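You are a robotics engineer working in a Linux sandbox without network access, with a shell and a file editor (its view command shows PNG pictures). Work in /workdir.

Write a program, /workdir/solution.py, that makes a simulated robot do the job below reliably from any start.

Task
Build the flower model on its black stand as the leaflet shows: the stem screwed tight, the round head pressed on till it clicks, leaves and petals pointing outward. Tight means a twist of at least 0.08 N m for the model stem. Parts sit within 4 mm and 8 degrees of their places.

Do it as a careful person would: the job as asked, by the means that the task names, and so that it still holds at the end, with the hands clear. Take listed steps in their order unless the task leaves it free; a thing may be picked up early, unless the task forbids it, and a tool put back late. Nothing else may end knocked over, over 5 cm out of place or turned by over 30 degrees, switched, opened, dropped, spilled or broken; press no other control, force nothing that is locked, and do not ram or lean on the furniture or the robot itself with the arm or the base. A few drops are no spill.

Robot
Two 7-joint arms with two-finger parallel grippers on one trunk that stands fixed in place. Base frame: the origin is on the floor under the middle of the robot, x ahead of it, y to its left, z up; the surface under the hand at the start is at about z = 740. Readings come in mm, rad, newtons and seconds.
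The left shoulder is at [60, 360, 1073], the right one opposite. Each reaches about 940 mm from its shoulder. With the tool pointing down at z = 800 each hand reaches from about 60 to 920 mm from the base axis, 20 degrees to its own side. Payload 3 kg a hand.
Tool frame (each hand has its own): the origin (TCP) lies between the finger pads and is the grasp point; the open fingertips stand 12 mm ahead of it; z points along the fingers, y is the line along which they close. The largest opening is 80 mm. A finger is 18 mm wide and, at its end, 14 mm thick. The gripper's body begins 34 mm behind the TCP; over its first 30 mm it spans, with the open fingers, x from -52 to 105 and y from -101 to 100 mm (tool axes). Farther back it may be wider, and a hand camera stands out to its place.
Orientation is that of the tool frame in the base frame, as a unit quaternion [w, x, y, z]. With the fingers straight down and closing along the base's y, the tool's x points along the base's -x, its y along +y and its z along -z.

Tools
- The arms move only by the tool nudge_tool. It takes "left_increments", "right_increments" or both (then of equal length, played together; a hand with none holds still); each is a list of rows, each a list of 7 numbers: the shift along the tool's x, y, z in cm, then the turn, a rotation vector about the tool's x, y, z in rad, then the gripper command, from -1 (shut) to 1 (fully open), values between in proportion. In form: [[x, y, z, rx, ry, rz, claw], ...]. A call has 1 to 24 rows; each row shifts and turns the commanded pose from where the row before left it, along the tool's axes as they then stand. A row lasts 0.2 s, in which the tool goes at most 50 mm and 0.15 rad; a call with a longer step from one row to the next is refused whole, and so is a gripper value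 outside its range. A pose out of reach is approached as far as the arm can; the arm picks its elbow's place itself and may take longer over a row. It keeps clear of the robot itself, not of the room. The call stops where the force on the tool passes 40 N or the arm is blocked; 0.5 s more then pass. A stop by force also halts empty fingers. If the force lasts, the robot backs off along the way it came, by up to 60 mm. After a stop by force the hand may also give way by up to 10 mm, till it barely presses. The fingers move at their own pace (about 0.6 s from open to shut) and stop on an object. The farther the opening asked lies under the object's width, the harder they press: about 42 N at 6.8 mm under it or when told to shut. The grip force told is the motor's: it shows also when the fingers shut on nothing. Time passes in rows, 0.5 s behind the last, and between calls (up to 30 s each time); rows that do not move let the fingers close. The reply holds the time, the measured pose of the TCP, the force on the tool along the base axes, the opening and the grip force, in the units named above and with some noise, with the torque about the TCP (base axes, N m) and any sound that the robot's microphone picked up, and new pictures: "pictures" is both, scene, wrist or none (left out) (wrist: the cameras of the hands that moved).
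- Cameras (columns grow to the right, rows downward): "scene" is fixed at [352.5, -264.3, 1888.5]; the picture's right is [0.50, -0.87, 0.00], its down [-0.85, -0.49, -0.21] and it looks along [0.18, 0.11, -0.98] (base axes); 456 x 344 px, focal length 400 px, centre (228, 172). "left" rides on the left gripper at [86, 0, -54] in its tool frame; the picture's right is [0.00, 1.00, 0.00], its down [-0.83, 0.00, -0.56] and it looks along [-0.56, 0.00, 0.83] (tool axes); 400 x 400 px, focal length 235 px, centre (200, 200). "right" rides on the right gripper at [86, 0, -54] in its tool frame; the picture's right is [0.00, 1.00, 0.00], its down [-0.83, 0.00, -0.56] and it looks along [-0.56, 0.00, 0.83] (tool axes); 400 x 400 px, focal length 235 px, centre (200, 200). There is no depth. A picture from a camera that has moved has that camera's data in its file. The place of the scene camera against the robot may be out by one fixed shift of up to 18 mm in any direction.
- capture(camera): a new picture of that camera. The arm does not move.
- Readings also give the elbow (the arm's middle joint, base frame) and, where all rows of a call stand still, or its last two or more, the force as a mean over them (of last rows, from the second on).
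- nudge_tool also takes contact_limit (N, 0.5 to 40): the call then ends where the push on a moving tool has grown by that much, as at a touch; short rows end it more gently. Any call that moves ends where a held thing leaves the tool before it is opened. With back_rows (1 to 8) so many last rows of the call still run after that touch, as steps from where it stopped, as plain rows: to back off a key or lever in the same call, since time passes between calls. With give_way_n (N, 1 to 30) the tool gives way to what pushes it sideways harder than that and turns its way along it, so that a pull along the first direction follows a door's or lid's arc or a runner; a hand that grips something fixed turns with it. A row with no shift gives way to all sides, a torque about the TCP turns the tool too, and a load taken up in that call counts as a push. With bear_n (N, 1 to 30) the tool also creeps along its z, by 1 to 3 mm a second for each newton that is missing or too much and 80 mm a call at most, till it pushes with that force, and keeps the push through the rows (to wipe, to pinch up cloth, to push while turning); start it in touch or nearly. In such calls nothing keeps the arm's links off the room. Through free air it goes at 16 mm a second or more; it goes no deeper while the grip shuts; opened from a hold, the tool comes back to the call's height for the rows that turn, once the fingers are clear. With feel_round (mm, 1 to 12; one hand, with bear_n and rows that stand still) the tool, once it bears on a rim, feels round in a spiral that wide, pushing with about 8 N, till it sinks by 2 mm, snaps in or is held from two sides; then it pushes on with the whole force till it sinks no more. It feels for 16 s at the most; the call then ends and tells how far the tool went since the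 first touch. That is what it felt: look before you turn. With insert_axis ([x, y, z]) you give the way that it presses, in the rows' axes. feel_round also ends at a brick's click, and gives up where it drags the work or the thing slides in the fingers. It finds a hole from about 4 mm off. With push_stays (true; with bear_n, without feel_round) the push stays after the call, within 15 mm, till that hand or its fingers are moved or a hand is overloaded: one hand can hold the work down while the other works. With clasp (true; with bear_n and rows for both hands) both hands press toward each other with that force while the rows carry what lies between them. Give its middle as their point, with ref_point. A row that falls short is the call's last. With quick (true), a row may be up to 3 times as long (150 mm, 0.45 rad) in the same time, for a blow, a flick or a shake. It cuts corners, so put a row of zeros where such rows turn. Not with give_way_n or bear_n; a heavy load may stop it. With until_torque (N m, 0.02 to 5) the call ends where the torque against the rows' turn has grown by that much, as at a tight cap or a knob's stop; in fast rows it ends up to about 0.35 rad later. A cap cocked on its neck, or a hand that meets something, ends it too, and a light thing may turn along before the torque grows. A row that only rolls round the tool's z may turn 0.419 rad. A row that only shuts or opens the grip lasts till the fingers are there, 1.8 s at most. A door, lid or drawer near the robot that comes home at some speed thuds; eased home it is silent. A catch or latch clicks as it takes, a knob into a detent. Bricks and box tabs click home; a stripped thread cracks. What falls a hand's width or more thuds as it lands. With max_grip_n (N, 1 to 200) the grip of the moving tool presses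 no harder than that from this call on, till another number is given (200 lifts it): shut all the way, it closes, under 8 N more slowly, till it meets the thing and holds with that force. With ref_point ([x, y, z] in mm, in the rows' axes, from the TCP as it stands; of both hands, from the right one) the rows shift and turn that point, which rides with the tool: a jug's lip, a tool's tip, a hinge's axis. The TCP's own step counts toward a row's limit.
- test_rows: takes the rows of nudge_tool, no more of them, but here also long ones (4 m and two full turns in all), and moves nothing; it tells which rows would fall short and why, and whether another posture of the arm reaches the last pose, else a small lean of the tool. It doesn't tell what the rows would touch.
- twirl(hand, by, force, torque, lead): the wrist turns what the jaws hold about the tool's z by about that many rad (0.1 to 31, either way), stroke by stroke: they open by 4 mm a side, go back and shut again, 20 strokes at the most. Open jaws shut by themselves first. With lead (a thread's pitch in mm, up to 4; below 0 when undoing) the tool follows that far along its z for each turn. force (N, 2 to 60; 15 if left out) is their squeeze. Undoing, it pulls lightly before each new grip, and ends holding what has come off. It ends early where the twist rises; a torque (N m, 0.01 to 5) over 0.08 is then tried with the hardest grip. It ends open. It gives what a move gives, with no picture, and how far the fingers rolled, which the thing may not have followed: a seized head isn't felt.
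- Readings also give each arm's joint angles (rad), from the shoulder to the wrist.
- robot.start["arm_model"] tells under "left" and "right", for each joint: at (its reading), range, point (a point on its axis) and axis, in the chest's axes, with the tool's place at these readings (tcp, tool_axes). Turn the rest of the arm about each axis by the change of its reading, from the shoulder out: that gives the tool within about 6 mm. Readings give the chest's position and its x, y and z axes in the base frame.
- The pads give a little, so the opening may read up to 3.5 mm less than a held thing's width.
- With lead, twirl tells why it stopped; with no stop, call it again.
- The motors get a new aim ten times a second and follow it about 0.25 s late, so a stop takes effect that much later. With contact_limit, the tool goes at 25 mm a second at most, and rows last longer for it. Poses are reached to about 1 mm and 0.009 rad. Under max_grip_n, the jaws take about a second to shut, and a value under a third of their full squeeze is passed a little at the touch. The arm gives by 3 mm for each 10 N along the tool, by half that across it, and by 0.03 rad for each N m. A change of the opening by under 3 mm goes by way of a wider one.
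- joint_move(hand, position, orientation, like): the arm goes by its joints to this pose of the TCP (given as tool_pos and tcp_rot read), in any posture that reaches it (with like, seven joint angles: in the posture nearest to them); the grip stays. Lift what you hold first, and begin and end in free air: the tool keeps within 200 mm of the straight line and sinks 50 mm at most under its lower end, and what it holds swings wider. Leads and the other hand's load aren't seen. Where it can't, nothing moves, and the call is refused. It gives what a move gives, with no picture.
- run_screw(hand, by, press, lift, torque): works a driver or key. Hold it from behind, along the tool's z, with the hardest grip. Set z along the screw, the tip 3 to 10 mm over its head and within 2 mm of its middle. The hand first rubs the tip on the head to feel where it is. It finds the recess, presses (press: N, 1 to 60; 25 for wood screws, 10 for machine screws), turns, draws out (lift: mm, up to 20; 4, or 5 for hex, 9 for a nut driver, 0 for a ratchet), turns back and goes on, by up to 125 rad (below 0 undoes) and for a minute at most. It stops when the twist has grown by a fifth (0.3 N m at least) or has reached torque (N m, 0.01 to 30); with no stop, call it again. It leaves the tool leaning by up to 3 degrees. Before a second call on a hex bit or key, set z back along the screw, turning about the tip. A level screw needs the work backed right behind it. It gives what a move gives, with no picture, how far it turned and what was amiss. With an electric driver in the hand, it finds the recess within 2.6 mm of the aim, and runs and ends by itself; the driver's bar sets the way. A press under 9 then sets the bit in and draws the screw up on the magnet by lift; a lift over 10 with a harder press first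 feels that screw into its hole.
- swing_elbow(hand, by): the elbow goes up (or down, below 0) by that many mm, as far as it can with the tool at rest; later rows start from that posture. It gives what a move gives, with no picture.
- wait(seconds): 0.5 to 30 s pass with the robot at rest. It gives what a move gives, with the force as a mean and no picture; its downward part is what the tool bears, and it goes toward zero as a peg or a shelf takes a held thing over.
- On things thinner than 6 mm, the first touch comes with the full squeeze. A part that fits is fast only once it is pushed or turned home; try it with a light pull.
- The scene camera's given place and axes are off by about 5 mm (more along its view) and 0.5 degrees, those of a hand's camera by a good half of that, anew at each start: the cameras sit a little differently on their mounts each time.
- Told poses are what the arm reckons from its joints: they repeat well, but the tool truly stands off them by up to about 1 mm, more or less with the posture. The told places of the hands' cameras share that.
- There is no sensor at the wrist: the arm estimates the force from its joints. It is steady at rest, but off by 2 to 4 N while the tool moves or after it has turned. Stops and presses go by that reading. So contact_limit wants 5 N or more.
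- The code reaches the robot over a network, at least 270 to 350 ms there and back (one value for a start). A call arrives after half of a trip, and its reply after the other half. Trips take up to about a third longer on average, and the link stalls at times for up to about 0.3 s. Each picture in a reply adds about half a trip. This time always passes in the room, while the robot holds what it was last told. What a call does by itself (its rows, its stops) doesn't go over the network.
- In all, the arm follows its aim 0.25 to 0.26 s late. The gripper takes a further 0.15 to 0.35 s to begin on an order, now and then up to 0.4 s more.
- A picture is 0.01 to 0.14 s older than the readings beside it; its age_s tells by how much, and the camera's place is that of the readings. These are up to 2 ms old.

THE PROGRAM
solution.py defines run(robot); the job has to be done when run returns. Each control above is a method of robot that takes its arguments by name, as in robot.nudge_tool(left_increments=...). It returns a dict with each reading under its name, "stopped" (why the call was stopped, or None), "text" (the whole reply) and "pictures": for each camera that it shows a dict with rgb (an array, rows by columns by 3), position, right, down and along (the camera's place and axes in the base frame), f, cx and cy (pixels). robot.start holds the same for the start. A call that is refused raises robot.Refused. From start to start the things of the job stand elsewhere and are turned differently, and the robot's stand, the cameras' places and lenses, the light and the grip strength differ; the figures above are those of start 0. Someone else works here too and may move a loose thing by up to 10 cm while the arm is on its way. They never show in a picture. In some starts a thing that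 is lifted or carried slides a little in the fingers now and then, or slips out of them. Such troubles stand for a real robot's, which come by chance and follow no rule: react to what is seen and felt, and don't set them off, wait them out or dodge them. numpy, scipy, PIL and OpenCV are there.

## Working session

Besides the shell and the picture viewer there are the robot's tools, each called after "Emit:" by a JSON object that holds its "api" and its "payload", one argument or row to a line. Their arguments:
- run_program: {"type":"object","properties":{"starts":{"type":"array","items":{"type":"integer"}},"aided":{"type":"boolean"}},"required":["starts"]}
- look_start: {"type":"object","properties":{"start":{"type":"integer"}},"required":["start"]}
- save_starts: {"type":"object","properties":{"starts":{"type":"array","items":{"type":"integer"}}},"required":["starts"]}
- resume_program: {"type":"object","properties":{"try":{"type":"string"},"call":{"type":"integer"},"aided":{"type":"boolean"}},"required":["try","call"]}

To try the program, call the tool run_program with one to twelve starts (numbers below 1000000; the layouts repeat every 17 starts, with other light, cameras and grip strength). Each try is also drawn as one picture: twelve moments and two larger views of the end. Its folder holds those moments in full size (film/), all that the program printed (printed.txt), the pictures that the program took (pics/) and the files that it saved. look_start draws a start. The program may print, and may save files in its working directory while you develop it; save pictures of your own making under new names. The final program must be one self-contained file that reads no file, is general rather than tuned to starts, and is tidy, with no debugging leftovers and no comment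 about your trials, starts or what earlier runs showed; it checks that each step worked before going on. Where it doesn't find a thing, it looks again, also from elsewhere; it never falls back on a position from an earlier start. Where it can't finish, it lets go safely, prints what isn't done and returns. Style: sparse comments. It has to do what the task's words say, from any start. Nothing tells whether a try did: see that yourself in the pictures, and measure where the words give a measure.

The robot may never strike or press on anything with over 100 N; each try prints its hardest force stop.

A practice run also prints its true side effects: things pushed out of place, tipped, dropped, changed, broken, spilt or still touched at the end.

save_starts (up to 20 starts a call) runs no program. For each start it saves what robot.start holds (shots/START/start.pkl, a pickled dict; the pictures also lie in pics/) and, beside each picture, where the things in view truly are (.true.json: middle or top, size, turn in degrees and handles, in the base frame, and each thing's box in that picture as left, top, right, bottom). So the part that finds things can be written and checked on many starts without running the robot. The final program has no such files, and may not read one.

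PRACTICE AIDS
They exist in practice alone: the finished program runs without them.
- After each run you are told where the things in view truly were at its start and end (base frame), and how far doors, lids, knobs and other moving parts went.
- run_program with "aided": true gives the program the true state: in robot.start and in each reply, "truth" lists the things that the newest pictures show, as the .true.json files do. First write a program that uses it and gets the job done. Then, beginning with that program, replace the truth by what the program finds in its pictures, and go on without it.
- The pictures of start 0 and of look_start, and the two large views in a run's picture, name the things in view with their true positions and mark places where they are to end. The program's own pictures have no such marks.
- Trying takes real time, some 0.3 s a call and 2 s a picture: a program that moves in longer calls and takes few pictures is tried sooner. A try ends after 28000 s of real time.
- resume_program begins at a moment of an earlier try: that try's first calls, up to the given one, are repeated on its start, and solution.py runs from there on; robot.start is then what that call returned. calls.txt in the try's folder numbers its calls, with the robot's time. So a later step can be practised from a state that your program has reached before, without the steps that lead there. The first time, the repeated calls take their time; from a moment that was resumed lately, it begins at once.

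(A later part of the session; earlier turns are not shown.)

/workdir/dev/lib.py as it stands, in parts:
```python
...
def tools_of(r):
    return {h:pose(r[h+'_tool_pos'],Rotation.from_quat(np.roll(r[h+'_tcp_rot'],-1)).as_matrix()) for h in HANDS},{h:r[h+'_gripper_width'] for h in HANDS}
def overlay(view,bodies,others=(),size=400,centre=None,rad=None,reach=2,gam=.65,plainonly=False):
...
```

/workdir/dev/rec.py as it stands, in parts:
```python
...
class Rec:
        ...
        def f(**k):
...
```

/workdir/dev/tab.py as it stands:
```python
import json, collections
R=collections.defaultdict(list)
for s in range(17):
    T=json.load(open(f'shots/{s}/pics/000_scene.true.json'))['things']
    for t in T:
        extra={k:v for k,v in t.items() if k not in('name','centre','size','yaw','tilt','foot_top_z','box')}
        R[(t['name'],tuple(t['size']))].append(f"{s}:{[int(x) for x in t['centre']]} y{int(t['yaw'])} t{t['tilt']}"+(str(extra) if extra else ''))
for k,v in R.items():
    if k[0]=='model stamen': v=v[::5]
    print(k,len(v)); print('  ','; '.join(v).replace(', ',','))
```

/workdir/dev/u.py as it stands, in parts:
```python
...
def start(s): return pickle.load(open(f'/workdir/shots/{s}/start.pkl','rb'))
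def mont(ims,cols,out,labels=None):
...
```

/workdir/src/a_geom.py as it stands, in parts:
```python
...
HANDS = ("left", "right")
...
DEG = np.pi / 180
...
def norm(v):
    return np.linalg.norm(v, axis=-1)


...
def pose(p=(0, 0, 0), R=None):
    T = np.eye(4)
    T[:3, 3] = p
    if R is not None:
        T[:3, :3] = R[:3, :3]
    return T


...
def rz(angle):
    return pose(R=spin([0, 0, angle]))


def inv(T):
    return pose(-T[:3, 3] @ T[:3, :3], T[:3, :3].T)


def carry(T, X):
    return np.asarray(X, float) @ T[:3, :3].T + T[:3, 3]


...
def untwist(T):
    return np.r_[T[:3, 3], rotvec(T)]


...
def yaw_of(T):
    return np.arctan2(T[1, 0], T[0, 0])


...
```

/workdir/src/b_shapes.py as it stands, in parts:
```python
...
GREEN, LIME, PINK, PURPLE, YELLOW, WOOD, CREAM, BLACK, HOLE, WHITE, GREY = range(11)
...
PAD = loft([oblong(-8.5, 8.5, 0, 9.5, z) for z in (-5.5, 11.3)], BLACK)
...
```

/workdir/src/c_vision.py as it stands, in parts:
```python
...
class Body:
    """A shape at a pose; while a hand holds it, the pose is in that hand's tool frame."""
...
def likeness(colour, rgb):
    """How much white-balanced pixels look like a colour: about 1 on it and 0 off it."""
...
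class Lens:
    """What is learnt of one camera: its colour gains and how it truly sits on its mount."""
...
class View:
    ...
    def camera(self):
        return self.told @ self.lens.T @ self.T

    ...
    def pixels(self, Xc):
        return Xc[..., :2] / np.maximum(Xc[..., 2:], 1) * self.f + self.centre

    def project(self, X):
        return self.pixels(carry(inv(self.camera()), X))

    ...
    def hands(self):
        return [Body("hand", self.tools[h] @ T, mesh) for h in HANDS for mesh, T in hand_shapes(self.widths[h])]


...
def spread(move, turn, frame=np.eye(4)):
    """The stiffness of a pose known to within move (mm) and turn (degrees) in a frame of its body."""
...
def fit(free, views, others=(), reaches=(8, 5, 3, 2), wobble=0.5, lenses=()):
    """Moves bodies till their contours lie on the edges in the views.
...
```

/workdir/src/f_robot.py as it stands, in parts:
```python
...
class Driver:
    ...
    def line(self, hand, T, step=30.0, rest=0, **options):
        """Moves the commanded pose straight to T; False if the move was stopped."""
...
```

```bash
cd /workdir && cat dev/shapefit.py; python3 dev/tab.py | head -80; ls runs/003_start0/pics runs/005_start0 start0/pics; cat runs/005_start0/calls.txt | head -50
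```

```text
from lib import *
def dspread(move,turn): return np.r_[np.broadcast_to(move, 3), np.broadcast_to(turn, 3) * DEG]
def shapefit(makers,P,sig,insts,lenses=(),reaches=(6,4,3,2,2),wobble=.5,others=(),extra=None,freeze=False):
    """makers: kind->fn(params)->Mesh ; insts: list of (body, spread, views)"""
    views=list({v:0 for b,s,vs in insts for v in vs})
    errors={b:s for b,s,vs in insts}; errors.update({v:dspread(wobble,.25*wobble) for v in views}); errors.update({l:dspread(3,.5) for l in lenses})
    slot={t:slice(6*i,6*i+6) for i,t in enumerate(errors)}; n=6*len(errors)
    prior={t:(t.T if isinstance(t,Body) else np.eye(4)) for t in errors}
    kinds=sorted({b.kind for b,_,_ in insts}); P0={k:np.array(P[k],float) for k in kinds}
    for k in kinds: P[k]=np.array(P[k],float); slot[k]=slice(n,n+len(P[k])); n+=len(P[k])
    st=1/np.concatenate(list(errors.values())+[np.broadcast_to(1e-3 if freeze else sig[k],len(P[k])) for k in kinds])**2
    for reach in reaches:
        M={k:makers[k](P[k]) for k in kinds}; Pl={k:P[k].copy() for k in kinds}
        dV={k:np.stack([(makers[k](P[k]+.01*e).V-M[k].V)/.01 if not freeze else 0*M[k].V for e in np.eye(len(P[k]))],-1) for k in kinds}
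        for b,_,_ in insts: b.mesh=M[b.kind]
        found=[]
        for b,_,vs in insts:
            for v in vs:
                e,t,uv,nr,col=Drawn(b,v).outline(v,[Drawn(o,v) for o in v.hands()+list(others)+[x for x,_,_ in insts if x is not b]],1.5)
                if not len(e): continue
                off,pl=find_edges(v.rgb(),uv,nr,col,reach); E=b.mesh.E[e]
                found.append((b,v,b.mesh.V[E[:,0]]*(1-t)+b.mesh.V[E[:,1]]*t,dV[b.kind][E[:,0]]*(1-t[...,None])+dV[b.kind][E[:,1]]*t[...,None],uv+off[:,None]*nr,nr,pl))
        for sc in(.5,.35,.25):
            H=np.diag(st); g=-st*np.concatenate([untwist(inv(prior[t])@t.T) for t in errors]+[P[k]-P0[k] for k in kinds]); res={}
            for k in kinds:
                if extra and k in extra and not freeze:
                    A=extra[k]; H[slot[k],slot[k]]+=A.T@A; g[slot[k]]-=A.T@A@P[k]
            for b,v,X,dX,tg,nr,pl in found:
                X=X+dX@(P[b.kind]-Pl[b.kind]); T=inv(v.camera())@b.at(v.tools); Xc=carry(T,X)
                miss=((tg-v.pixels(Xc))*nr).sum(1); pull=np.c_[nr,-(nr*Xc[:,:2]).sum(1)/Xc[:,2]]*v.f/Xc[:,2:]; pb=pull@T[:3,:3]
                idx=np.r_[slot[b],slot[v],slot[b.kind]]; Jc=-np.c_[pull,np.cross(Xc,pull)]
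                J=np.c_[pb,np.cross(X,pb),Jc,np.einsum('nd,ndk->nk',pb,dX)]
                if v.lens in slot: idx=np.r_[idx,slot[v.lens]]; J=np.c_[J,Jc]
                w=pl/(1+(miss/(sc*reach))**2)**1.5/(.3+.15*reach)**2
                H[np.ix_(idx,idx)]+=J.T@(J*w[:,None]); g[idx]+=J.T@(w*miss); res.setdefault(b,[]).append(np.where(pl>.3,miss,9))
            d=np.linalg.solve(H,g)
            for t in errors: t.T=t.T@twist(d[slot[t]])
            for k in kinds: P[k]=P[k]+d[slot[k]]
    for b,r in res.items():
        r=np.concatenate(r); b.mesh=makers[b.kind](P[b.kind]); print(b.kind,'match %.2f rms %.2f'%((abs(r)<1).mean(),r[abs(r)<1].std()),b.T[:3,3],'yaw %.1f tilt %.1f'%(yaw_of(b.T)/DEG,tilt_of(b.T)/DEG))
def m_stand(p):
    x,y,z,lx,l0,l1,sx,sw,sl=p
    return Mesh(block([(x,y,0),(x,y,z)],BLACK),patch(oblong(-lx,lx,l0,l1,z+.1),WHITE),patch(oblong(sx-sw,sx+sw,-sl,sl,z+.05),HOLE),patch(oblong(-sx-sw,-sx+sw,-sl,sl,z+.05),HOLE))
def survey(mode='cam'):
    L=pickle.load(open('/workdir/runs/004_start14/survey.pkl','rb')); lens={h:Lens() for h in HANDS}; V=[]
    for i,l in enumerate(L):
        h='left' if i<32 else 'right'; v=View(l[3],lens[h],*tools_of(l[2])); v.h=h; V.append(v)
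        if mode=='tool': v.told=v.tools[h]@CAMERA
    for h,i in(('left',18),('right',36)):
        m=np.median(V[i].raw[20:100,20:380].reshape(-1,3),0); lens[h].gain=np.float32(130/m)
    return V,lens
def m_pod(p):
    r0,z1,r,z2,r3,h,rh=p
    return Mesh(lathe([(r0,0),(r,z1),(r,z2),(r3,h)],GREEN),patch(circle(rh,h+.05,12),HOLE))
def m_stigma(p):
    zt,rt,z1,rp,rc,zc,zs,rs,zk,rk0,zk1,rk,zk2,rk3,top=p
    return Mesh(lathe([(rt,zt),(rp,z1),(rp,0),(rc,0),(rc,zc),(rs,zs),(rs,zk)],LIME),lathe([(rk0,zk),(rk,zk1),(rk,zk2),(rk3,top)],PURPLE))
def m_stamen(p):
    rc,zc,zs,rs,zk,rk0,zk1,rk,zk2,rk3,top=p
    return Mesh(lathe([(rc,0),(rc,zc),(rs,zs),(rs,zk)],CREAM),lathe([(rk0,zk),(rk,zk1),(rk,zk2),(rk3,top)],YELLOW))
def m_stem(p):
    rf,zf,rc,zc,rs,zs,rp,zp,rt,top=p
    return Mesh(lathe([(rf,0),(rf,zf),(rc,zf),(rs,zc),(rs,zs),(rp,zs),(rp,zp),(rt,top)],GREEN))
def m_head(p):
    r,t,rd,r1,z1,r2,z2,rp,zp,rt,top,sr,sw,sl,hr,hh=p
    P=[lathe([(r2,z2),(r1,z1),(rd,-t),(r,-t),(r,0)],LIME,40),lathe([(rp,0),(rp,zp),(rt,top)],LIME)]
    for k in range(5):
        P+=[placed(rz(k*72*DEG),patch(oblong(sr-sw,sr+sw,-sl,sl,.05),HOLE)),placed(rz((k*72+36)*DEG)@shift(hr),patch(circle(hh,.05,12),HOLE))]
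    return Mesh(*P)
SX=np.array([12,17,22,26,30,34,38,42,46,50,53.])
def m_sepal(p):
    r,h,rh,th,xt,wt,zt=p[:7]; s=p[7:].reshape(3,-1)
    st=np.vstack([np.c_[SX,s.T],[xt,zt,wt,0]])
    return Mesh(lathe([(r,0),(r,h)],GREEN),patch(circle(rh,h+.05,12),HOLE),*[placed(rz(k*72*DEG),blade(st,th,GREEN)) for k in range(5)])
def smooth(n,groups,w,xs=None):
    A=[]
    for g,ww in zip(groups,w):
        for i in range(1,len(g)-1):
            r=np.zeros(n); a,b=(1,1) if xs is None else (xs[i]-xs[i-1],xs[i+1]-xs[i]); r[g[i-1]]=2*b/(a+b); r[g[i]]=-2; r[g[i+1]]=2*a/(a+b); A.append(r*ww)
    return np.array(A)
PX=np.array([2,9,16,22,28,35,43,52,61,69,76,81,84.5])
LX=np.array([2,9,16,22,29,37,45,53,62,71,80,89,96.])
def m_blade(p,X,col):
    bx,by,bh,tx,ty,z1,ex,ey,z2,th,xt,zt,wt=p[:13]; s=p[13:].reshape(3,-1)
    st=np.vstack([np.c_[X,s.T],[xt,zt,wt,0]])
    return Mesh(block([(ex,ey,z2),(tx,ty,z1),(tx,ty,0),(bx,by,0),(bx,by,bh)],col),blade(st,th,col))
m_petal=lambda p:m_blade(p,PX,PINK)
m_leaf=lambda p:m_blade(p,LX,GREEN)
def pic(v):
    C=v.camera(); return dict(position=C[:3,3],right=C[:3,0],down=C[:3,1],along=C[:3,2],f=v.f,cx=v.centre[0],cy=v.centre[1])
('model stand', (170.0, 120.0, 35.0)) 17
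   0:[609,-90,757] y-90 t0; 1:[577,-83,757] y-68 t0; 2:[782,-17,757] y0 t0; 3:[608,-135,757] y-97 t0; 4:[695,-12,757] y-174 t0; 5:[638,-133,757] y94 t0; 6:[783,-168,757] y2 t0; 7:[583,-72,757] y-101 t0; 8:[593,-31,757] y96 t0; 9:[576,-54,757] y69 t0; 10:[642,-124,757] y-94 t0; 11:[666,-120,757] y14 t0; 12:[591,-52,757] y-95 t0; 13:[628,-57,757] y-180 t0; 14:[519,-47,757] y30 t0; 15:[592,-58,757] y6 t0; 16:[521,-20,757] y6 t0
('model leaf', (106.0, 54.0, 57.0)) 34
   0:[736,378,743] y-97 t28; 0:[566,341,751] y-77 t19; 1:[803,341,743] y-110 t28; 1:[750,215,771] y0 t5; 2:[846,369,743] y69 t28; 2:[838,116,743] y94 t28; 3:[741,335,743] y-178 t28; 3:[680,71,743] y-84 t28; 4:[819,327,743] y-26 t28; 4:[440,-57,743] y159 t28; 5:[780,329,743] y-31 t28; 5:[772,-64,743] y-99 t28; 6:[465,137,743] y-93 t28; 6:[859,163,743] y89 t28; 7:[738,378,743] y-70 t28; 7:[842,222,743] y34 t28; 8:[606,384,751] y-83 t19; 8:[652,-172,743] y3 t28; 9:[734,376,743] y-87 t28; 9:[699,210,751] y172 t19; 10:[809,352,743] y113 t28; 10:[721,203,771] y2 t5; 11:[805,253,743] y165 t28; 11:[515,68,743] y-31 t28; 12:[751,413,743] y22 t28; 12:[696,235,751] y125 t19; 13:[876,360,743] y-114 t28; 13:[783,21,743] y78 t28; 14:[709,358,743] y-92 t28; 14:[329,23,743] y121 t28; 15:[454,157,743] y-67 t28; 15:[596,408,743] y137 t28; 16:[839,249,743] y18 t28; 16:[692,133,745] y-102 t49
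('sepal ring', (99.0, 104.0, 16.0)) 17
   0:[717,-401,766] y0 t0; 1:[764,-289,765] y28 t24; 2:[853,-360,766] y148 t0; 3:[751,-347,750] y137 t11; 4:[716,-297,766] y40 t0; 5:[700,-408,766] y87 t0; 6:[829,-322,756] y170 t21; 7:[684,-274,762] y65 t24; 8:[701,-460,766] y175 t0; 9:[722,-275,759] y40 t17; 10:[453,-165,748] y170 t0; 11:[719,-347,766] y-69 t0; 12:[604,-346,766] y122 t0; 13:[825,-150,761] y-163 t24; 14:[761,-339,752] y107 t11; 15:[726,-319,759] y-103 t20; 16:[734,-386,752] y66 t13
('seed pod', (27.0, 27.0, 40.0)) 17
   0:[612,-492,778] y-27 t0; 1:[708,-180,760] y118 t0; 2:[531,-193,760] y154 t0; 3:[662,-560,760] y-133 t0; 4:[824,-263,760] y177 t0; 5:[640,-534,760] y-109 t0; 6:[723,-548,778] y171 t0; 7:[541,-237,760] y178 t0; 8:[730,-316,760] y93 t0; 9:[753,-173,760] y-3 t0; 10:[726,-419,760] y-95 t0; 11:[540,-548,760] y61 t0; 12:[752,-377,760] y127 t0; 13:[702,-198,778] y88 t0; 14:[477,-274,760] y-55 t0; 15:[686,-466,778] y-17 t0; 16:[720,-233,760] y2 t0
('model petal', (91.0, 57.0, 73.0)) 84
   0:[387,90,744] y80 t38; 0:[774,-15,744] y-91 t38; 0:[452,-41,744] y-129 t38; 0:[515,95,753] y53 t28; 0:[771,66,744] y177 t38; 1:[476,395,744] y19 t38; 1:[623,245,780] y0 t5; 1:[733,27,744] y-103 t38; 1:[477,130,744] y26 t38; 1:[825,-13,744] y101 t38; 2:[574,269,753] y-27 t28; 2:[505,-40,744] y-22 t38; 2:[574,406,744] y73 t38; 2:[646,128,753] y-5 t28; 2:[738,-138,744] y0 t38; 3:[622,395,744] y-126 t38; 3:[817,166,744] y-163 t38; 3:[463,164,753] y5 t28; 3:[436,-126,744] y46 t38; 3:[440,18,744] y-176 t38; 4:[571,333,753] y-92 t28; 4:[623,245,780] y0 t5; 4:[411,67,744] y107 t38; 4:[795,139,744] y-54 t38; 4:[801,-149,744] y-91 t38; 5:[592,433,744] y-102 t38; 5:[687,84,744] y-151 t44; 5:[382,149,744] y-74 t38; 5:[789,197,744] y89 t38; 5:[440,-98,744] y106 t38; 6:[857,316,744] y-83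 t38; 6:[790,1,744] y-85 t38; 6:[606,-121,744] y-75 t38; 6:[539,325,744] y-117 t38; 6:[485,-24,744] y-133 t38; 7:[578,286,780] y2 t5; 7:[396,47,744] y154 t38; 7:[548,209,753] y-6 t28; 7:[734,-28,744] y119 t38; 8:[379,168,744] y-159 t38; 8:[514,284,753] y68 t28; 8:[427,40,744] y45 t38; 8:[882,258,744] y132 t38; 8:[729,85,744] y-57 t38; 9:[383,378,744] y-1 t38; 9:[545,442,744] y-92 t38; 9:[443,0,744] y-94 t38; 9:[504,230,753] y-20 t28; 9:[725,86,744] y6 t38; 10:[580,349,753] y-130 t28; 10:[449,-41,744] y40 t38; 10:[596,159,780] y2 t5; 10:[435,126,744] y-55 t38; 10:[643,82,753] y82 t28; 11:[688,403,744] y25 t38; 11:[523,380,753] y-94 t28; 11:[401,147,744] y71 t38; 11:[749,44,744] y1 t38; 11:[646,23,744] y-172 t38; 12:[535,410,744] y-161 t38; 12:[444,185,744] y143 t38; 12:[463,-141,744] y-100 t38; 12:[417,-14,744] y-77 t38; 12:[732,74,744] y-93 t38; 13:[737,380,753] y-146 t28; 13:[679,277,780] y2 t5; 13:[537,81,744] y-75 t38; 13:[685,53,744] y177 t38; 13:[903,212,744] y11 t38; 14:[521,334,744] y-132 t44; 14:[734,154,744] y-107 t38; 14:[573,175,780] y0 t5; 14:[573,105,780] y0 t5; 14:[771,-50,744] y-53 t38; 15:[754,346,744] y106 t38; 15:[773,209,744] y26 t38; 15:[748,67,744] y-77 t38; 15:[774,-121,744] y-16 t38; 15:[392,-110,744] y71 t38; 16:[522,422,744] y5 t38; 16:[349,6,744] y-30 t38; 16:[573,175,780] y0 t5; 16:[716,-14,744] y-41 t38; 16:[579,-175,744] y124 t38
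('model stamen', (12.0, 12.0, 80.0)) 17
   0:[591,-245,787] y-100 t0; 1:[587,-277,787] y-83 t0; 2:[693,-302,787] y-95 t0; 3:[529,-280,787] y-90 t0; 4:[577,-281,787] y-92 t0; 5:[607,-268,787] y-95 t0; 6:[632,-324,787] y-77 t0; 7:[504,-279,787] y-89 t0; 8:[529,-280,787] y-90 t0; 9:[536,-281,787] y-90 t0; 10:[530,-280,787] y-90 t0; 11:[594,-299,787] y-79 t0; 12:[482,-310,787] y-79 t0; 13:[642,-162,787] y-94 t0; 14:[553,-296,787] y-92 t0; 15:[537,-286,787] y-87 t0; 16:[530,-280,787] y-90 t0
('model stigma', (18.0, 18.0, 64.0)) 17
   0:[685,-567,748] y-61 t86; 1:[486,-327,748] y38 t86; 2:[445,-228,748] y42 t86; 3:[457,-245,748] y14 t86; 4:[458,-325,748] y-98 t86; 5:[387,-479,748] y96 t86; 6:[563,-208,748] y-92 t86; 7:[634,-575,748] y62 t86; 8:[445,-299,748] y52 t86; 9:[481,-530,748] y4 t86; 10:[382,-286,748] y3 t86; 11:[355,-515,748] y134 t86; 12:[618,-196,748] y-106 t86; 13:[753,-611,748] y44 t86; 14:[687,-208,748] y131 t86; 15:[379,-436,748] y7 t86; 16:[792,-553,748] y-90 t86
('model stem', (28.0, 28.0, 108.0)) 1
   7:[576,-356,812] y27 t0
runs/003_start0/pics:
000_left.json
000_left.png
000_right.json
000_right.png
000_scene.json
000_scene.png
002_right.json
002_right.png
002_scene.json
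002_scene.png
003_right.json
003_right.png
004_right.json
004_right.png
005_right.json
005_right.png
007_right.json
007_right.png
008_right.json
008_right.png
009_right.json
009_right.png
011_right.json
011_right.png
012_right.json
012_right.png
013_right.json
013_right.png

runs/005_start0:
calls.txt
film
film.png
log.pkl
pics
printed.txt
solution.py

start0/pics:
000_left.json
000_left.png
000_right.json
000_right.png
000_scene.json
000_scene.png
1 2.7 s joint_move
2 3.1 s capture
3 5.0 s joint_move
4 5.4 s capture
5 7.8 s joint_move
6 8.2 s capture
7 10.9 s joint_move
8 11.3 s capture
9 13.9 s joint_move
10 14.3 s capture
11 16.2 s joint_move
12 16.5 s capture
13 19.2 s joint_move
14 19.7 s capture
15 21.8 s joint_move
16 22.2 s capture
17 29.0 s joint_move
18 29.4 s capture
19 31.9 s joint_move
20 32.4 s capture
21 35.0 s joint_move
22 35.4 s capture
23 38.1 s joint_move
24 38.6 s capture
25 41.4 s joint_move
26 41.8 s capture
27 44.5 s joint_move
28 44.9 s capture
29 48.4 s joint_move
30 52.8 s joint_move
31 53.2 s capture
32 55.8 s joint_move
33 56.1 s capture
34 58.9 s joint_move
35 59.4 s capture
36 62.1 s joint_move
37 62.5 s capture
38 65.2 s joint_move
39 65.8 s capture
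40 69.5 s joint_move
```

View /workdir/start0/pics/000_scene.png

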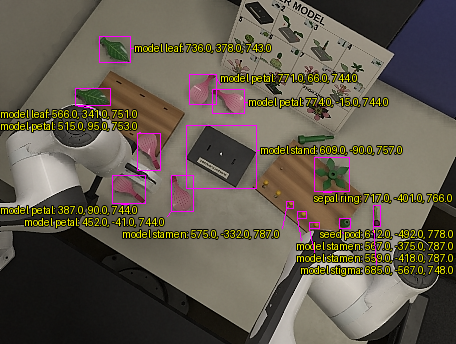

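```bash
cd /workdir && python3 -c "
import sys; sys.path.insert(0,'dev')
from u import *
fs=sorted(glob.glob('runs/003_start0/pics/*right.png'))
mont([np.array(Image.open(f).convert('RGB')) for f in fs],4,'tmp/a.png',[f[-13:] for f in fs])"
```

```text
(no output)
```

View /workdir/tmp/a.png

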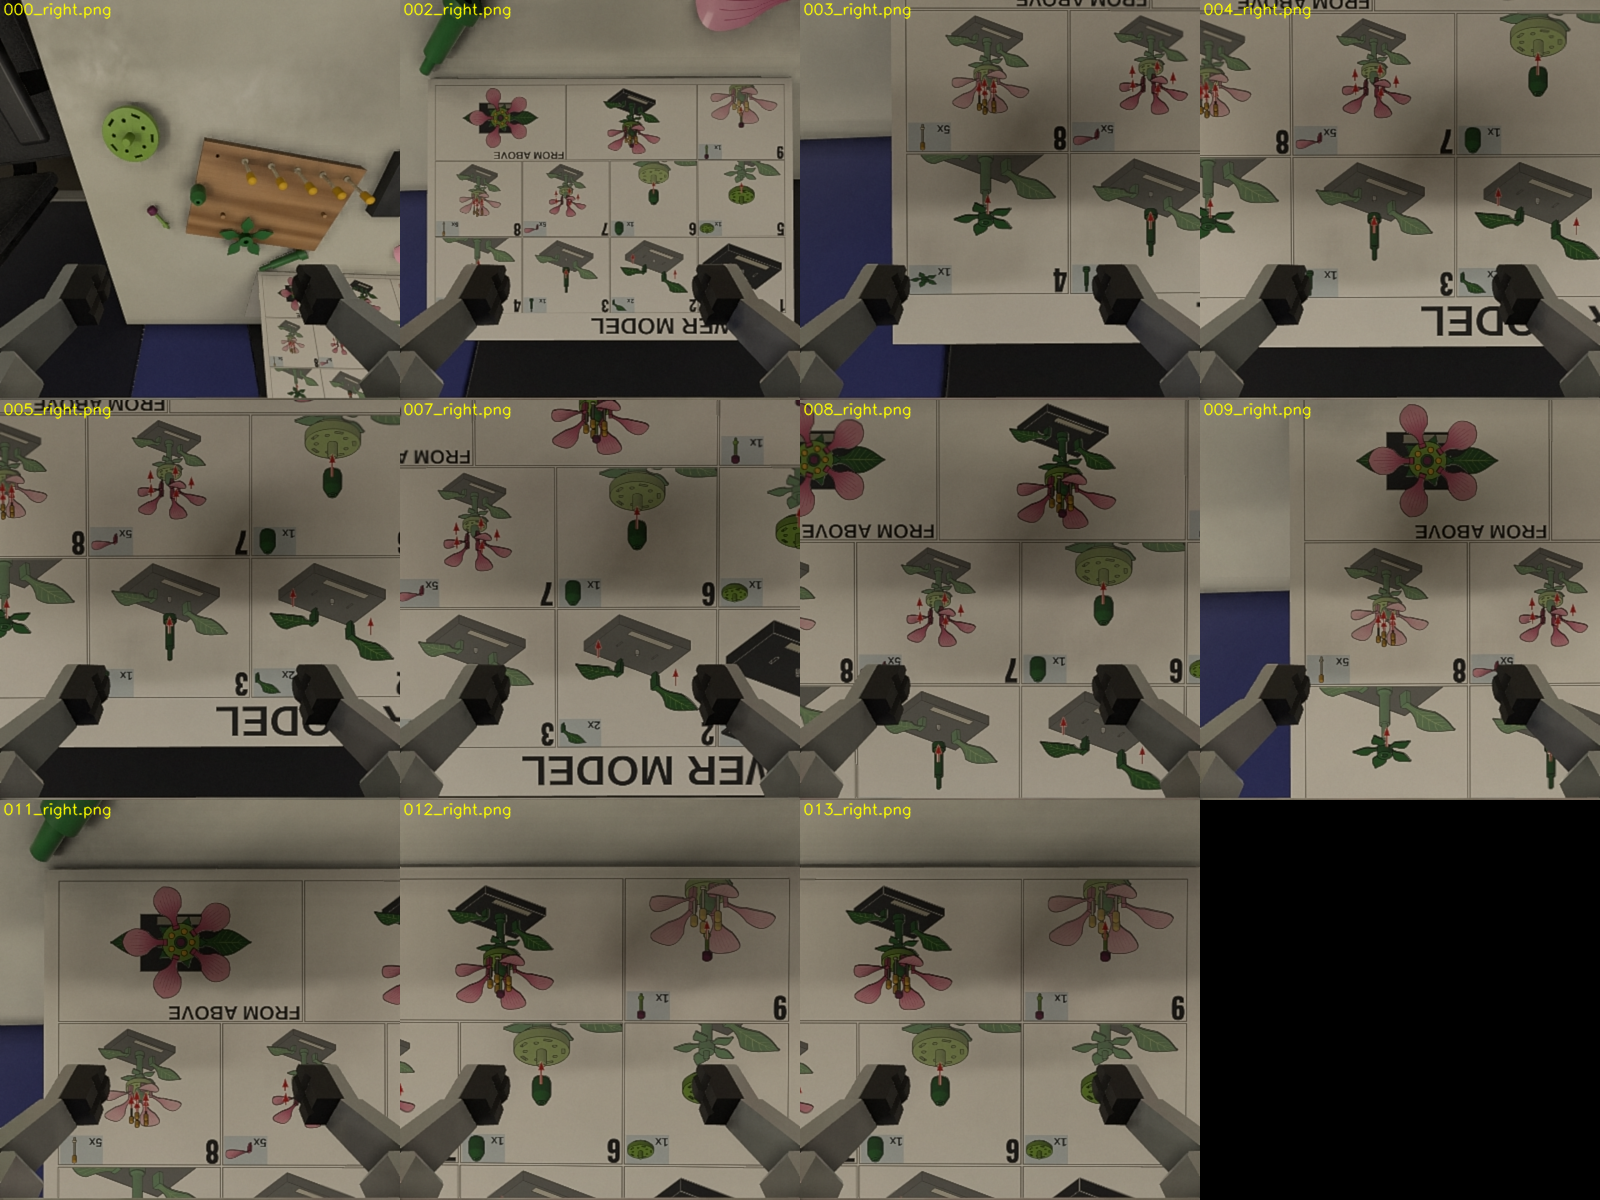

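```bash
cd /workdir && python3 -c "
import sys; sys.path.insert(0,'dev')
from u import *
a=np.array(Image.open('runs/003_start0/pics/011_right.png').convert('RGB'))[70:210,100:260][::-1,::-1]
b=np.array(Image.open('runs/003_start0/pics/013_right.png').convert('RGB'))[75:215,20:180][::-1,::-1]
f=lambda a:cv2.resize((255*(a/255.)**.6).astype(np.uint8),None,fx=5,fy=5,interpolation=cv2.INTER_CUBIC)
mont([f(a),f(b)],2,'tmp/a.png')
ims=[]
for s in (0,3):
    L=pickle.load(open(f'runs/005_start{s}/log.pkl','rb'))
    P=[list(r['pictures'].values())[0]['rgb'] for n,k,r in L if n=='capture'][:8]
    ims+=P
mont(ims,4,'tmp/b.png')"
```

```text
(no output)
```

View /workdir/tmp/a.png

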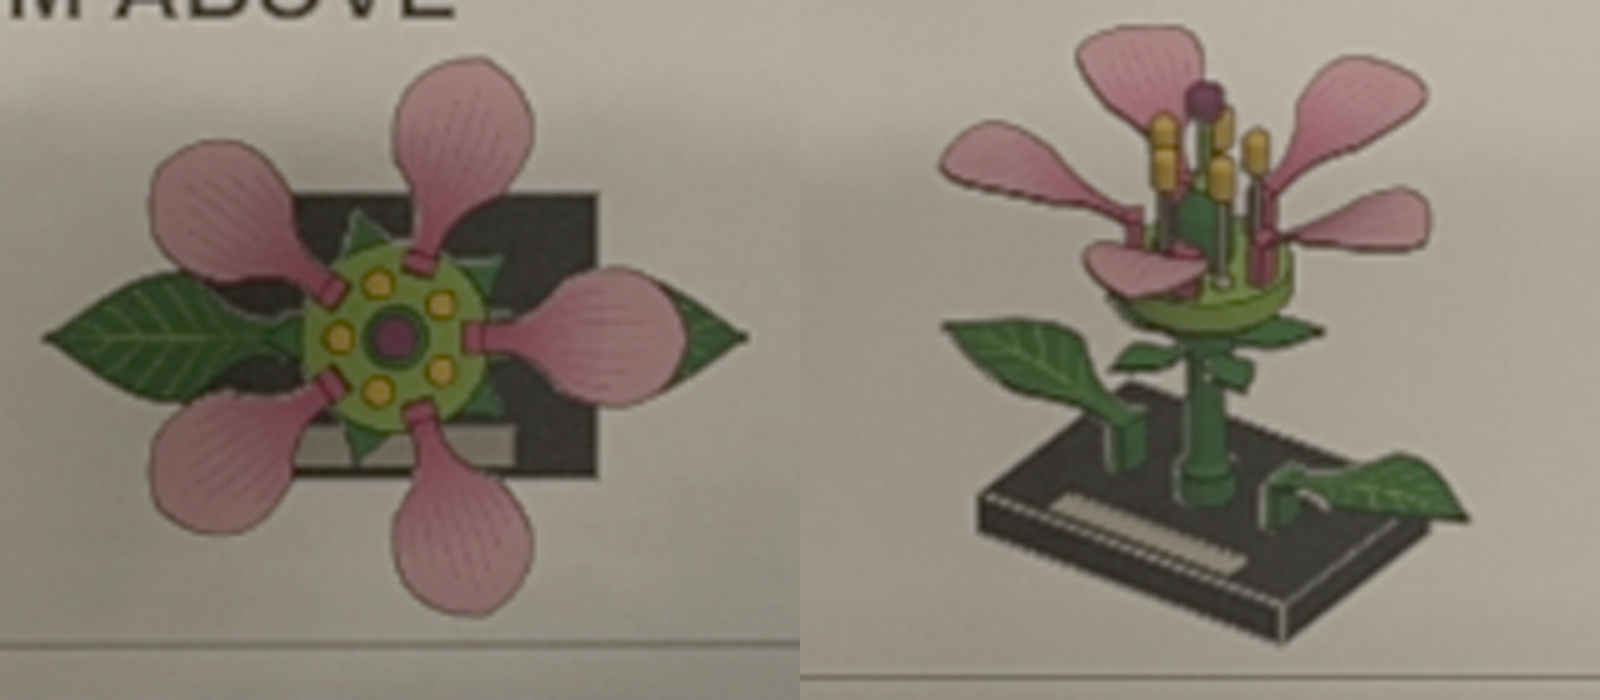

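View /workdir/tmp/b.png

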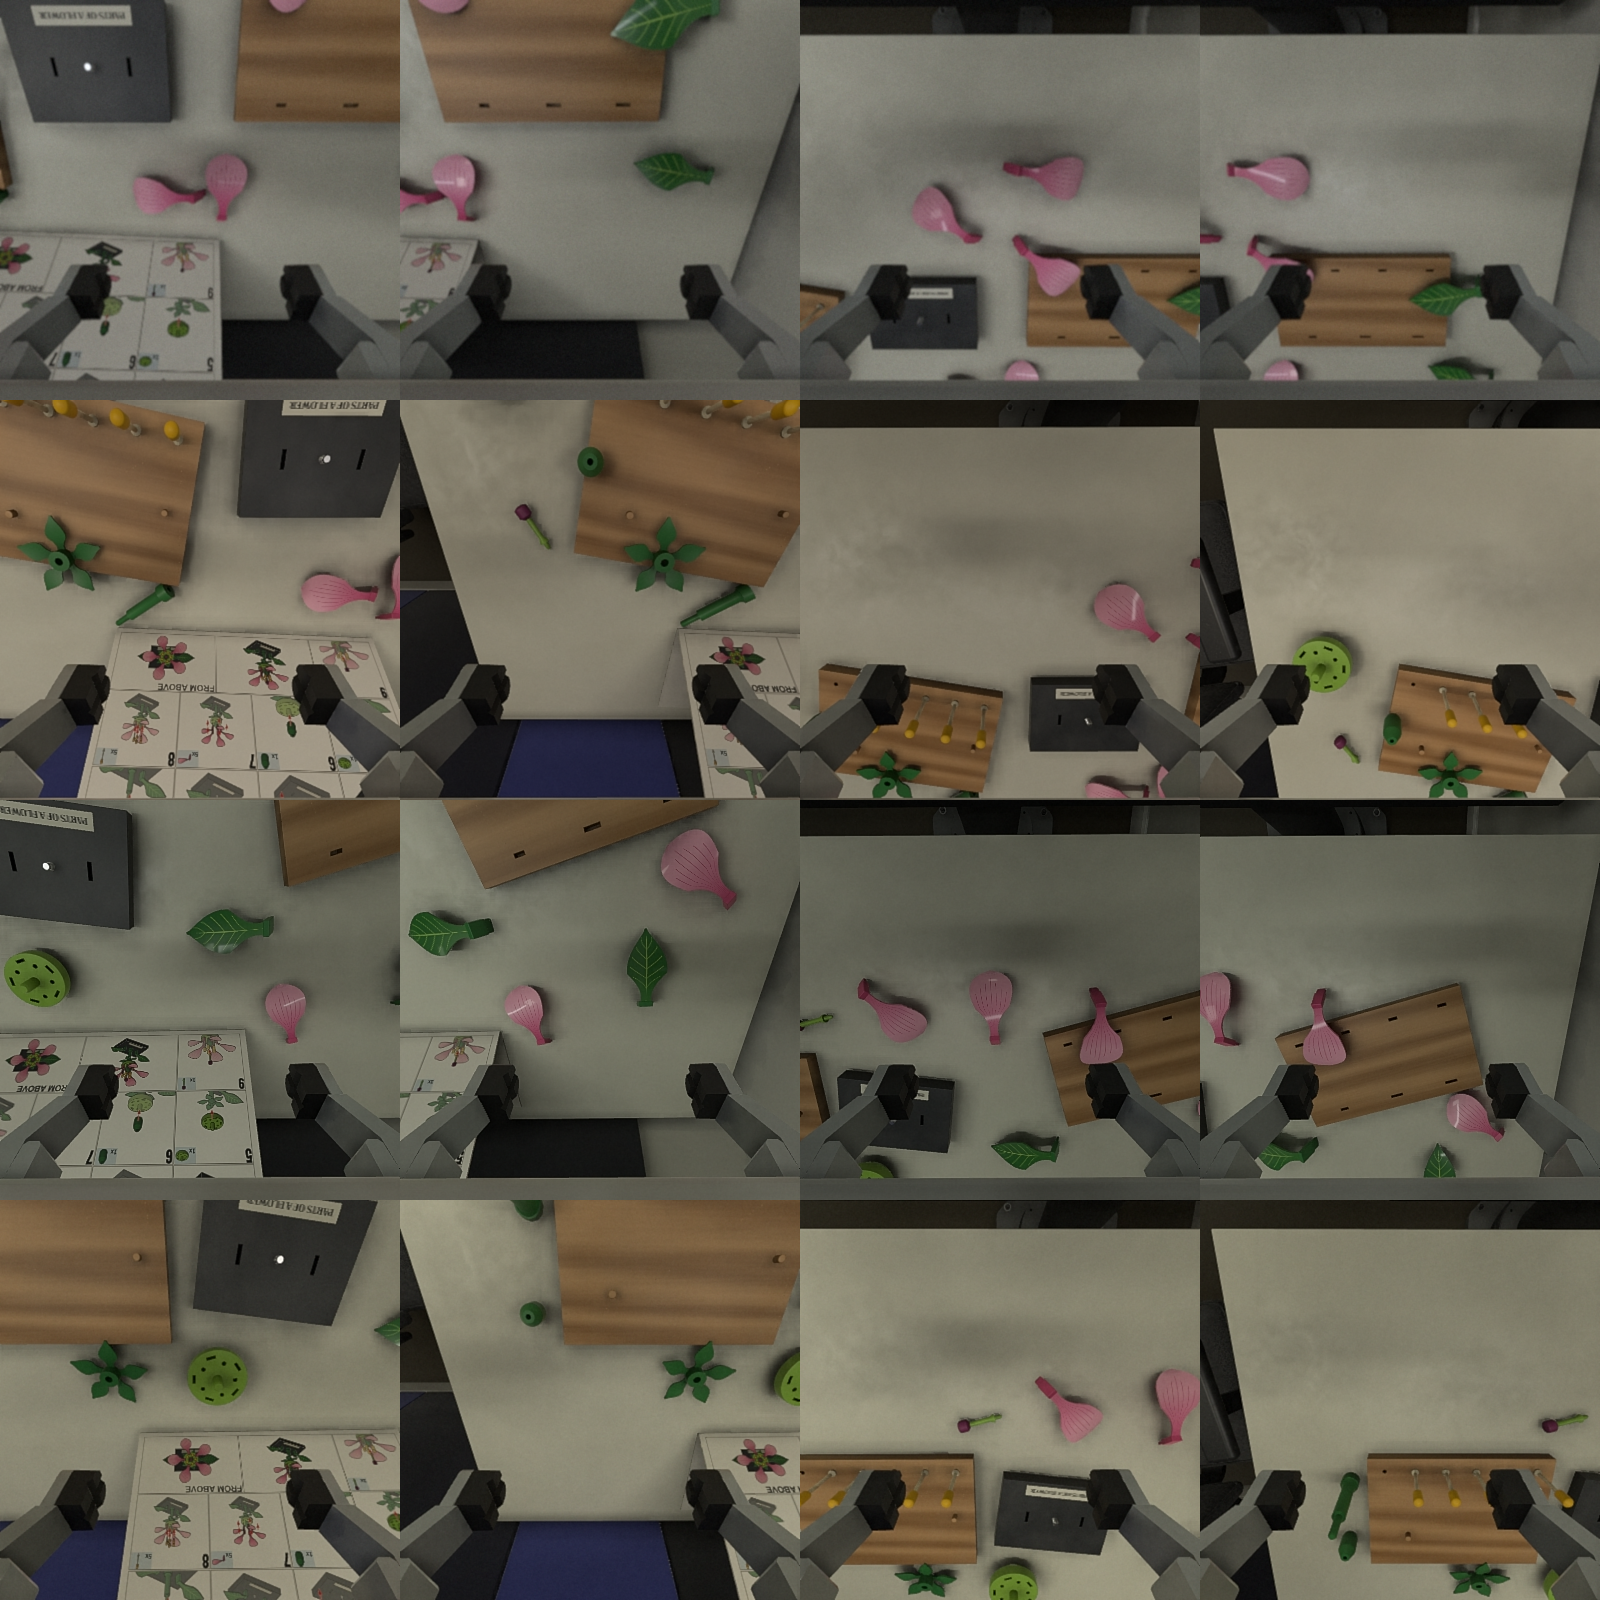

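```bash
cd /workdir && cat > tmp/a.py <<'E'
import sys; sys.path.insert(0,'dev')
from lib import *
def balance(raws):
    X=np.log(np.vstack([r[10:260:4,::4].reshape(-1,3) for r in raws])+1.0)
    c=X[:,[0,2]]-X[:,1:2]
    ok=(norm(c)<0.35)&(X[:,1]>np.percentile(X[:,1],35))
    return np.float32(130/np.exp(np.median(X[ok],0)))
ims=[]
pal={GREEN:(0,160,0),LIME:(170,255,0),PINK:(255,120,200),PURPLE:(130,0,255),YELLOW:(255,255,0),WOOD:(150,90,30)}
for s in range(0,17,2):
    st=start(s)
    for h in HANDS[:: 1 if s%4 else -1][:1]:
        l=Lens(); l.gain=balance([st['pictures'][h]['rgb']]); v=View(st['pictures'][h],l,*tools_of(st),h)
        rgb=v.rgb(); out=np.dstack([rgb[...,1]*.6]*3)
        for c in (WOOD,GREEN,LIME,PINK,PURPLE,YELLOW): out[likeness(c,rgb)>(.5 if c!=PURPLE else .9)]=pal[c]
        ims+=[np.clip(rgb*1.3,0,255).astype(np.uint8)[:330],out.astype(np.uint8)[:330]]
mont(ims[:16],4,'tmp/a.png')
E
python3 tmp/a.py
```

```text
(no output)
```

View /workdir/tmp/a.png

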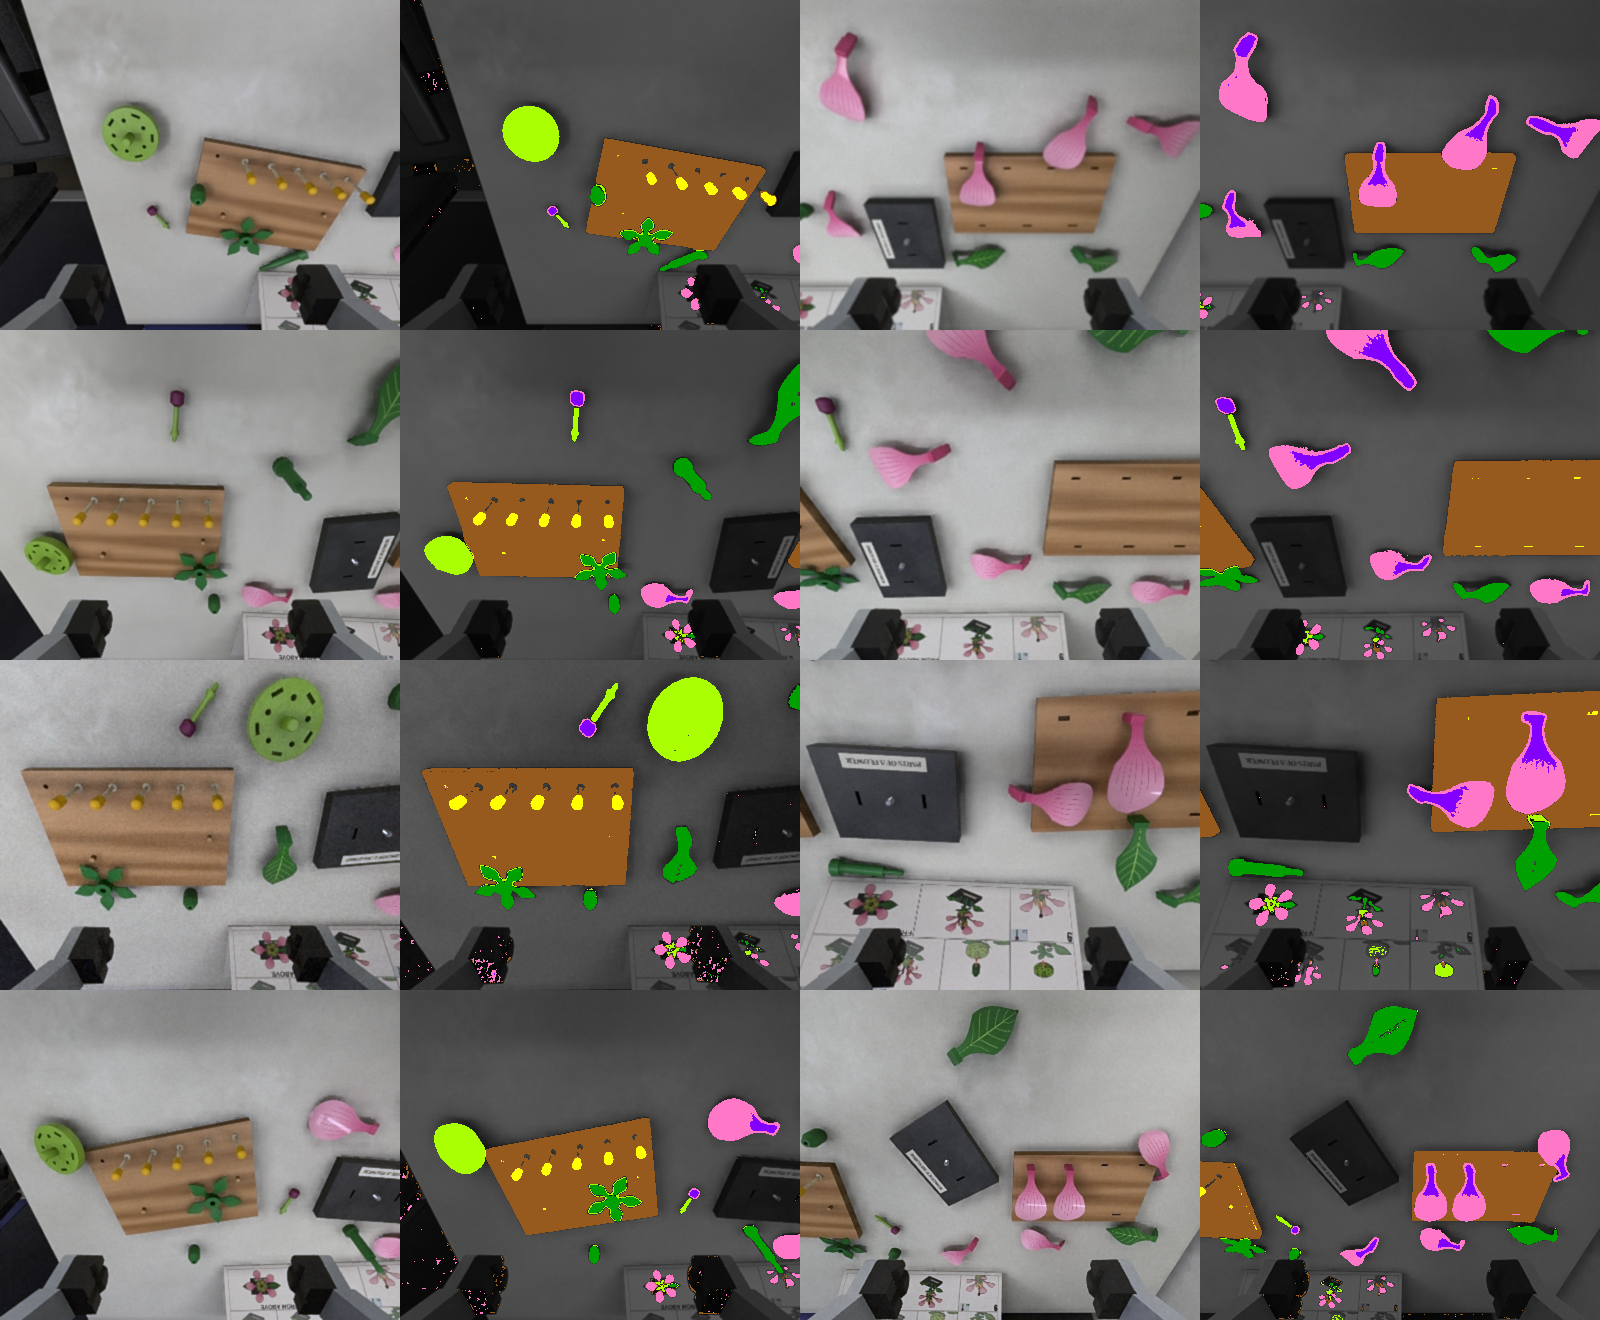

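```bash
cd /workdir && cat >> dev/lib.py <<'E'
def balance0(raws):
    X=np.log(np.vstack([r[10:260:4,::4].reshape(-1,3) for r in raws])+1.0)
    c=X[:,[0,2]]-X[:,1:2]
    ok=(norm(c)<0.35)&(X[:,1]>np.percentile(X[:,1],35))
    return np.float32(130/np.exp(np.median(X[ok],0)))
def logviews(run):
    L=pickle.load(open(f'/workdir/runs/{run}/log.pkl','rb')); lens={h:Lens() for h in HANDS+('scene',)}; V=[]
    for i,(n,k,r) in enumerate(L):
        if isinstance(r,str): continue
        if 'left_tool_pos' in r: tw=tools_of(r)
        for c,p in (r.get('pictures') or {}).items():
            if c in HANDS: v=View(p,lens[c],*tw,c); v.i=i; V.append(v)
    for h in HANDS: lens[h].gain=balance0([v.raw for v in V if v.hand==h][:6])
    return L,V,lens
E
cat > tmp/a.py <<'E'
import sys; sys.path.insert(0,'dev')
from lib import *
import time
out={};ims=[]
for s in (0,3,14,15):
    L,V,lens=logviews(f'005_start{s}')
    st=[t for t in L[0][2]['truth'] if t['name']=='model stand'][0]; print(st)
    for h in HANDS:
        b=Body('stand',pose(st['centre'][:2]+[740])@rz(st['yaw']*DEG)) if 'yaw' in st else None
        if b is None: k=[k for k in st if 'turn' in k or 'yaw' in k][0]; b=Body('stand',pose(st['centre'][:2]+[740])@rz(st[k]*DEG))
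        vs=[v for v in V if v.hand==h]; t=time.time()
        fit({b:spread([5,5,.3],[.05,.05,5])},vs,reaches=(8,5,3,2,2),lenses=[lens[h]],wobble=.3)
        d=untwist(lens[h].T); print(s,h,len(vs),'%.2f'%b.match,b.T[:3,3],'%.2f'%(yaw_of(b.T)/DEG),d[:3],d[3:]/DEG,'f %.1f'%vs[0].f,'%.1fs'%(time.time()-t))
        out[s,h]=lens[h].T
        v=vs[3]; H=[x for x in v.hands()][(0 if h=='left' else 3):][:3]
        for f in H[1:]:
            im=overlay(v,[f],centre=carry(f.T,[0,5,3]),rad=20,size=400,gam=.45,plainonly=True)
            c=carry(f.T,[0,5,3]); Xc=carry(inv(v.camera()),c); uv=v.pixels(Xc); k=200/(20*v.f/Xc[2])
            P=(200-k*(v.project(carry(f.T,PAD[0][:8]))-uv))
            for i,j in [(0,1),(1,2),(2,3),(3,0),(4,5),(5,6),(6,7),(7,4),(0,4),(1,5),(2,6),(3,7)]: cv2.line(im,tuple(P[i].astype(int).tolist()),tuple(P[j].astype(int).tolist()),(0,255,255),1)
            ims.append(im)
pickle.dump(out,open('tmp/cal.pkl','wb')); mont(ims,4,'tmp/a.png')
E
python3 tmp/a.py
```

```text
{'name': 'model stand', 'centre': [609.0, -90.0, 757.0], 'size': [170.0, 120.0, 35.0], 'yaw': -90.0, 'tilt': 0, 'foot_top_z': [740.0, 775.0]}
0 left 11 0.96 [609.64 -89.83 739.96] -89.74 [ 1.63 -1.07 -5.87] [-0.06  0.14 -0.14] f 235.2 0.2s
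0 right 10 0.99 [608.96 -88.85 739.93] -90.16 [-0.45  1.48  2.9 ] [-0.01 -0.03  0.11] f 235.2 0.2s
{'name': 'model stand', 'centre': [608.0, -135.0, 757.0], 'size': [170.0, 120.0, 35.0], 'yaw': -97.0, 'tilt': 0, 'foot_top_z': [740.0, 775.0]}
3 left 11 0.97 [ 607.28 -135.54  739.97] -96.86 [-0.85 -1.73 -5.62] [-0.14 -0.07  0.26] f 235.2 0.2s
3 right 10 0.99 [ 607.55 -134.26  739.98] -97.17 [ 1.44 -1.38  2.12] [-0.14  0.15  0.17] f 235.2 0.2s
{'name': 'model stand', 'centre': [519.0, -47.0, 757.0], 'size': [170.0, 120.0, 35.0], 'yaw': 30.0, 'tilt': 0, 'foot_top_z': [740.0, 775.0]}
14 left 11 0.97 [520.01 -47.65 740.  ] 30.00 [ 0.83 -1.92  1.49] [ 0.    0.13 -0.02] f 235.2 0.2s
14 right 11 0.96 [519.6  -47.33 740.06] 29.79 [-0.46 -0.81  4.37] [-0.38 -0.16 -0.09] f 235.2 0.2s
{'name': 'model stand', 'centre': [592.0, -58.0, 757.0], 'size': [170.0, 120.0, 35.0], 'yaw': 6.0, 'tilt': 0, 'foot_top_z': [740.0, 775.0]}
15 left 11 0.98 [592.38 -58.09 739.92] 6.42 [-1.51  2.06 -2.24] [0.17 0.04 0.03] f 235.2 0.2s
15 right 10 1.00 [592.34 -57.58 740.  ] 6.30 [-0.75 -0.49  2.97] [-0.17  0.15 -0.04] f 235.2 0.2s
```

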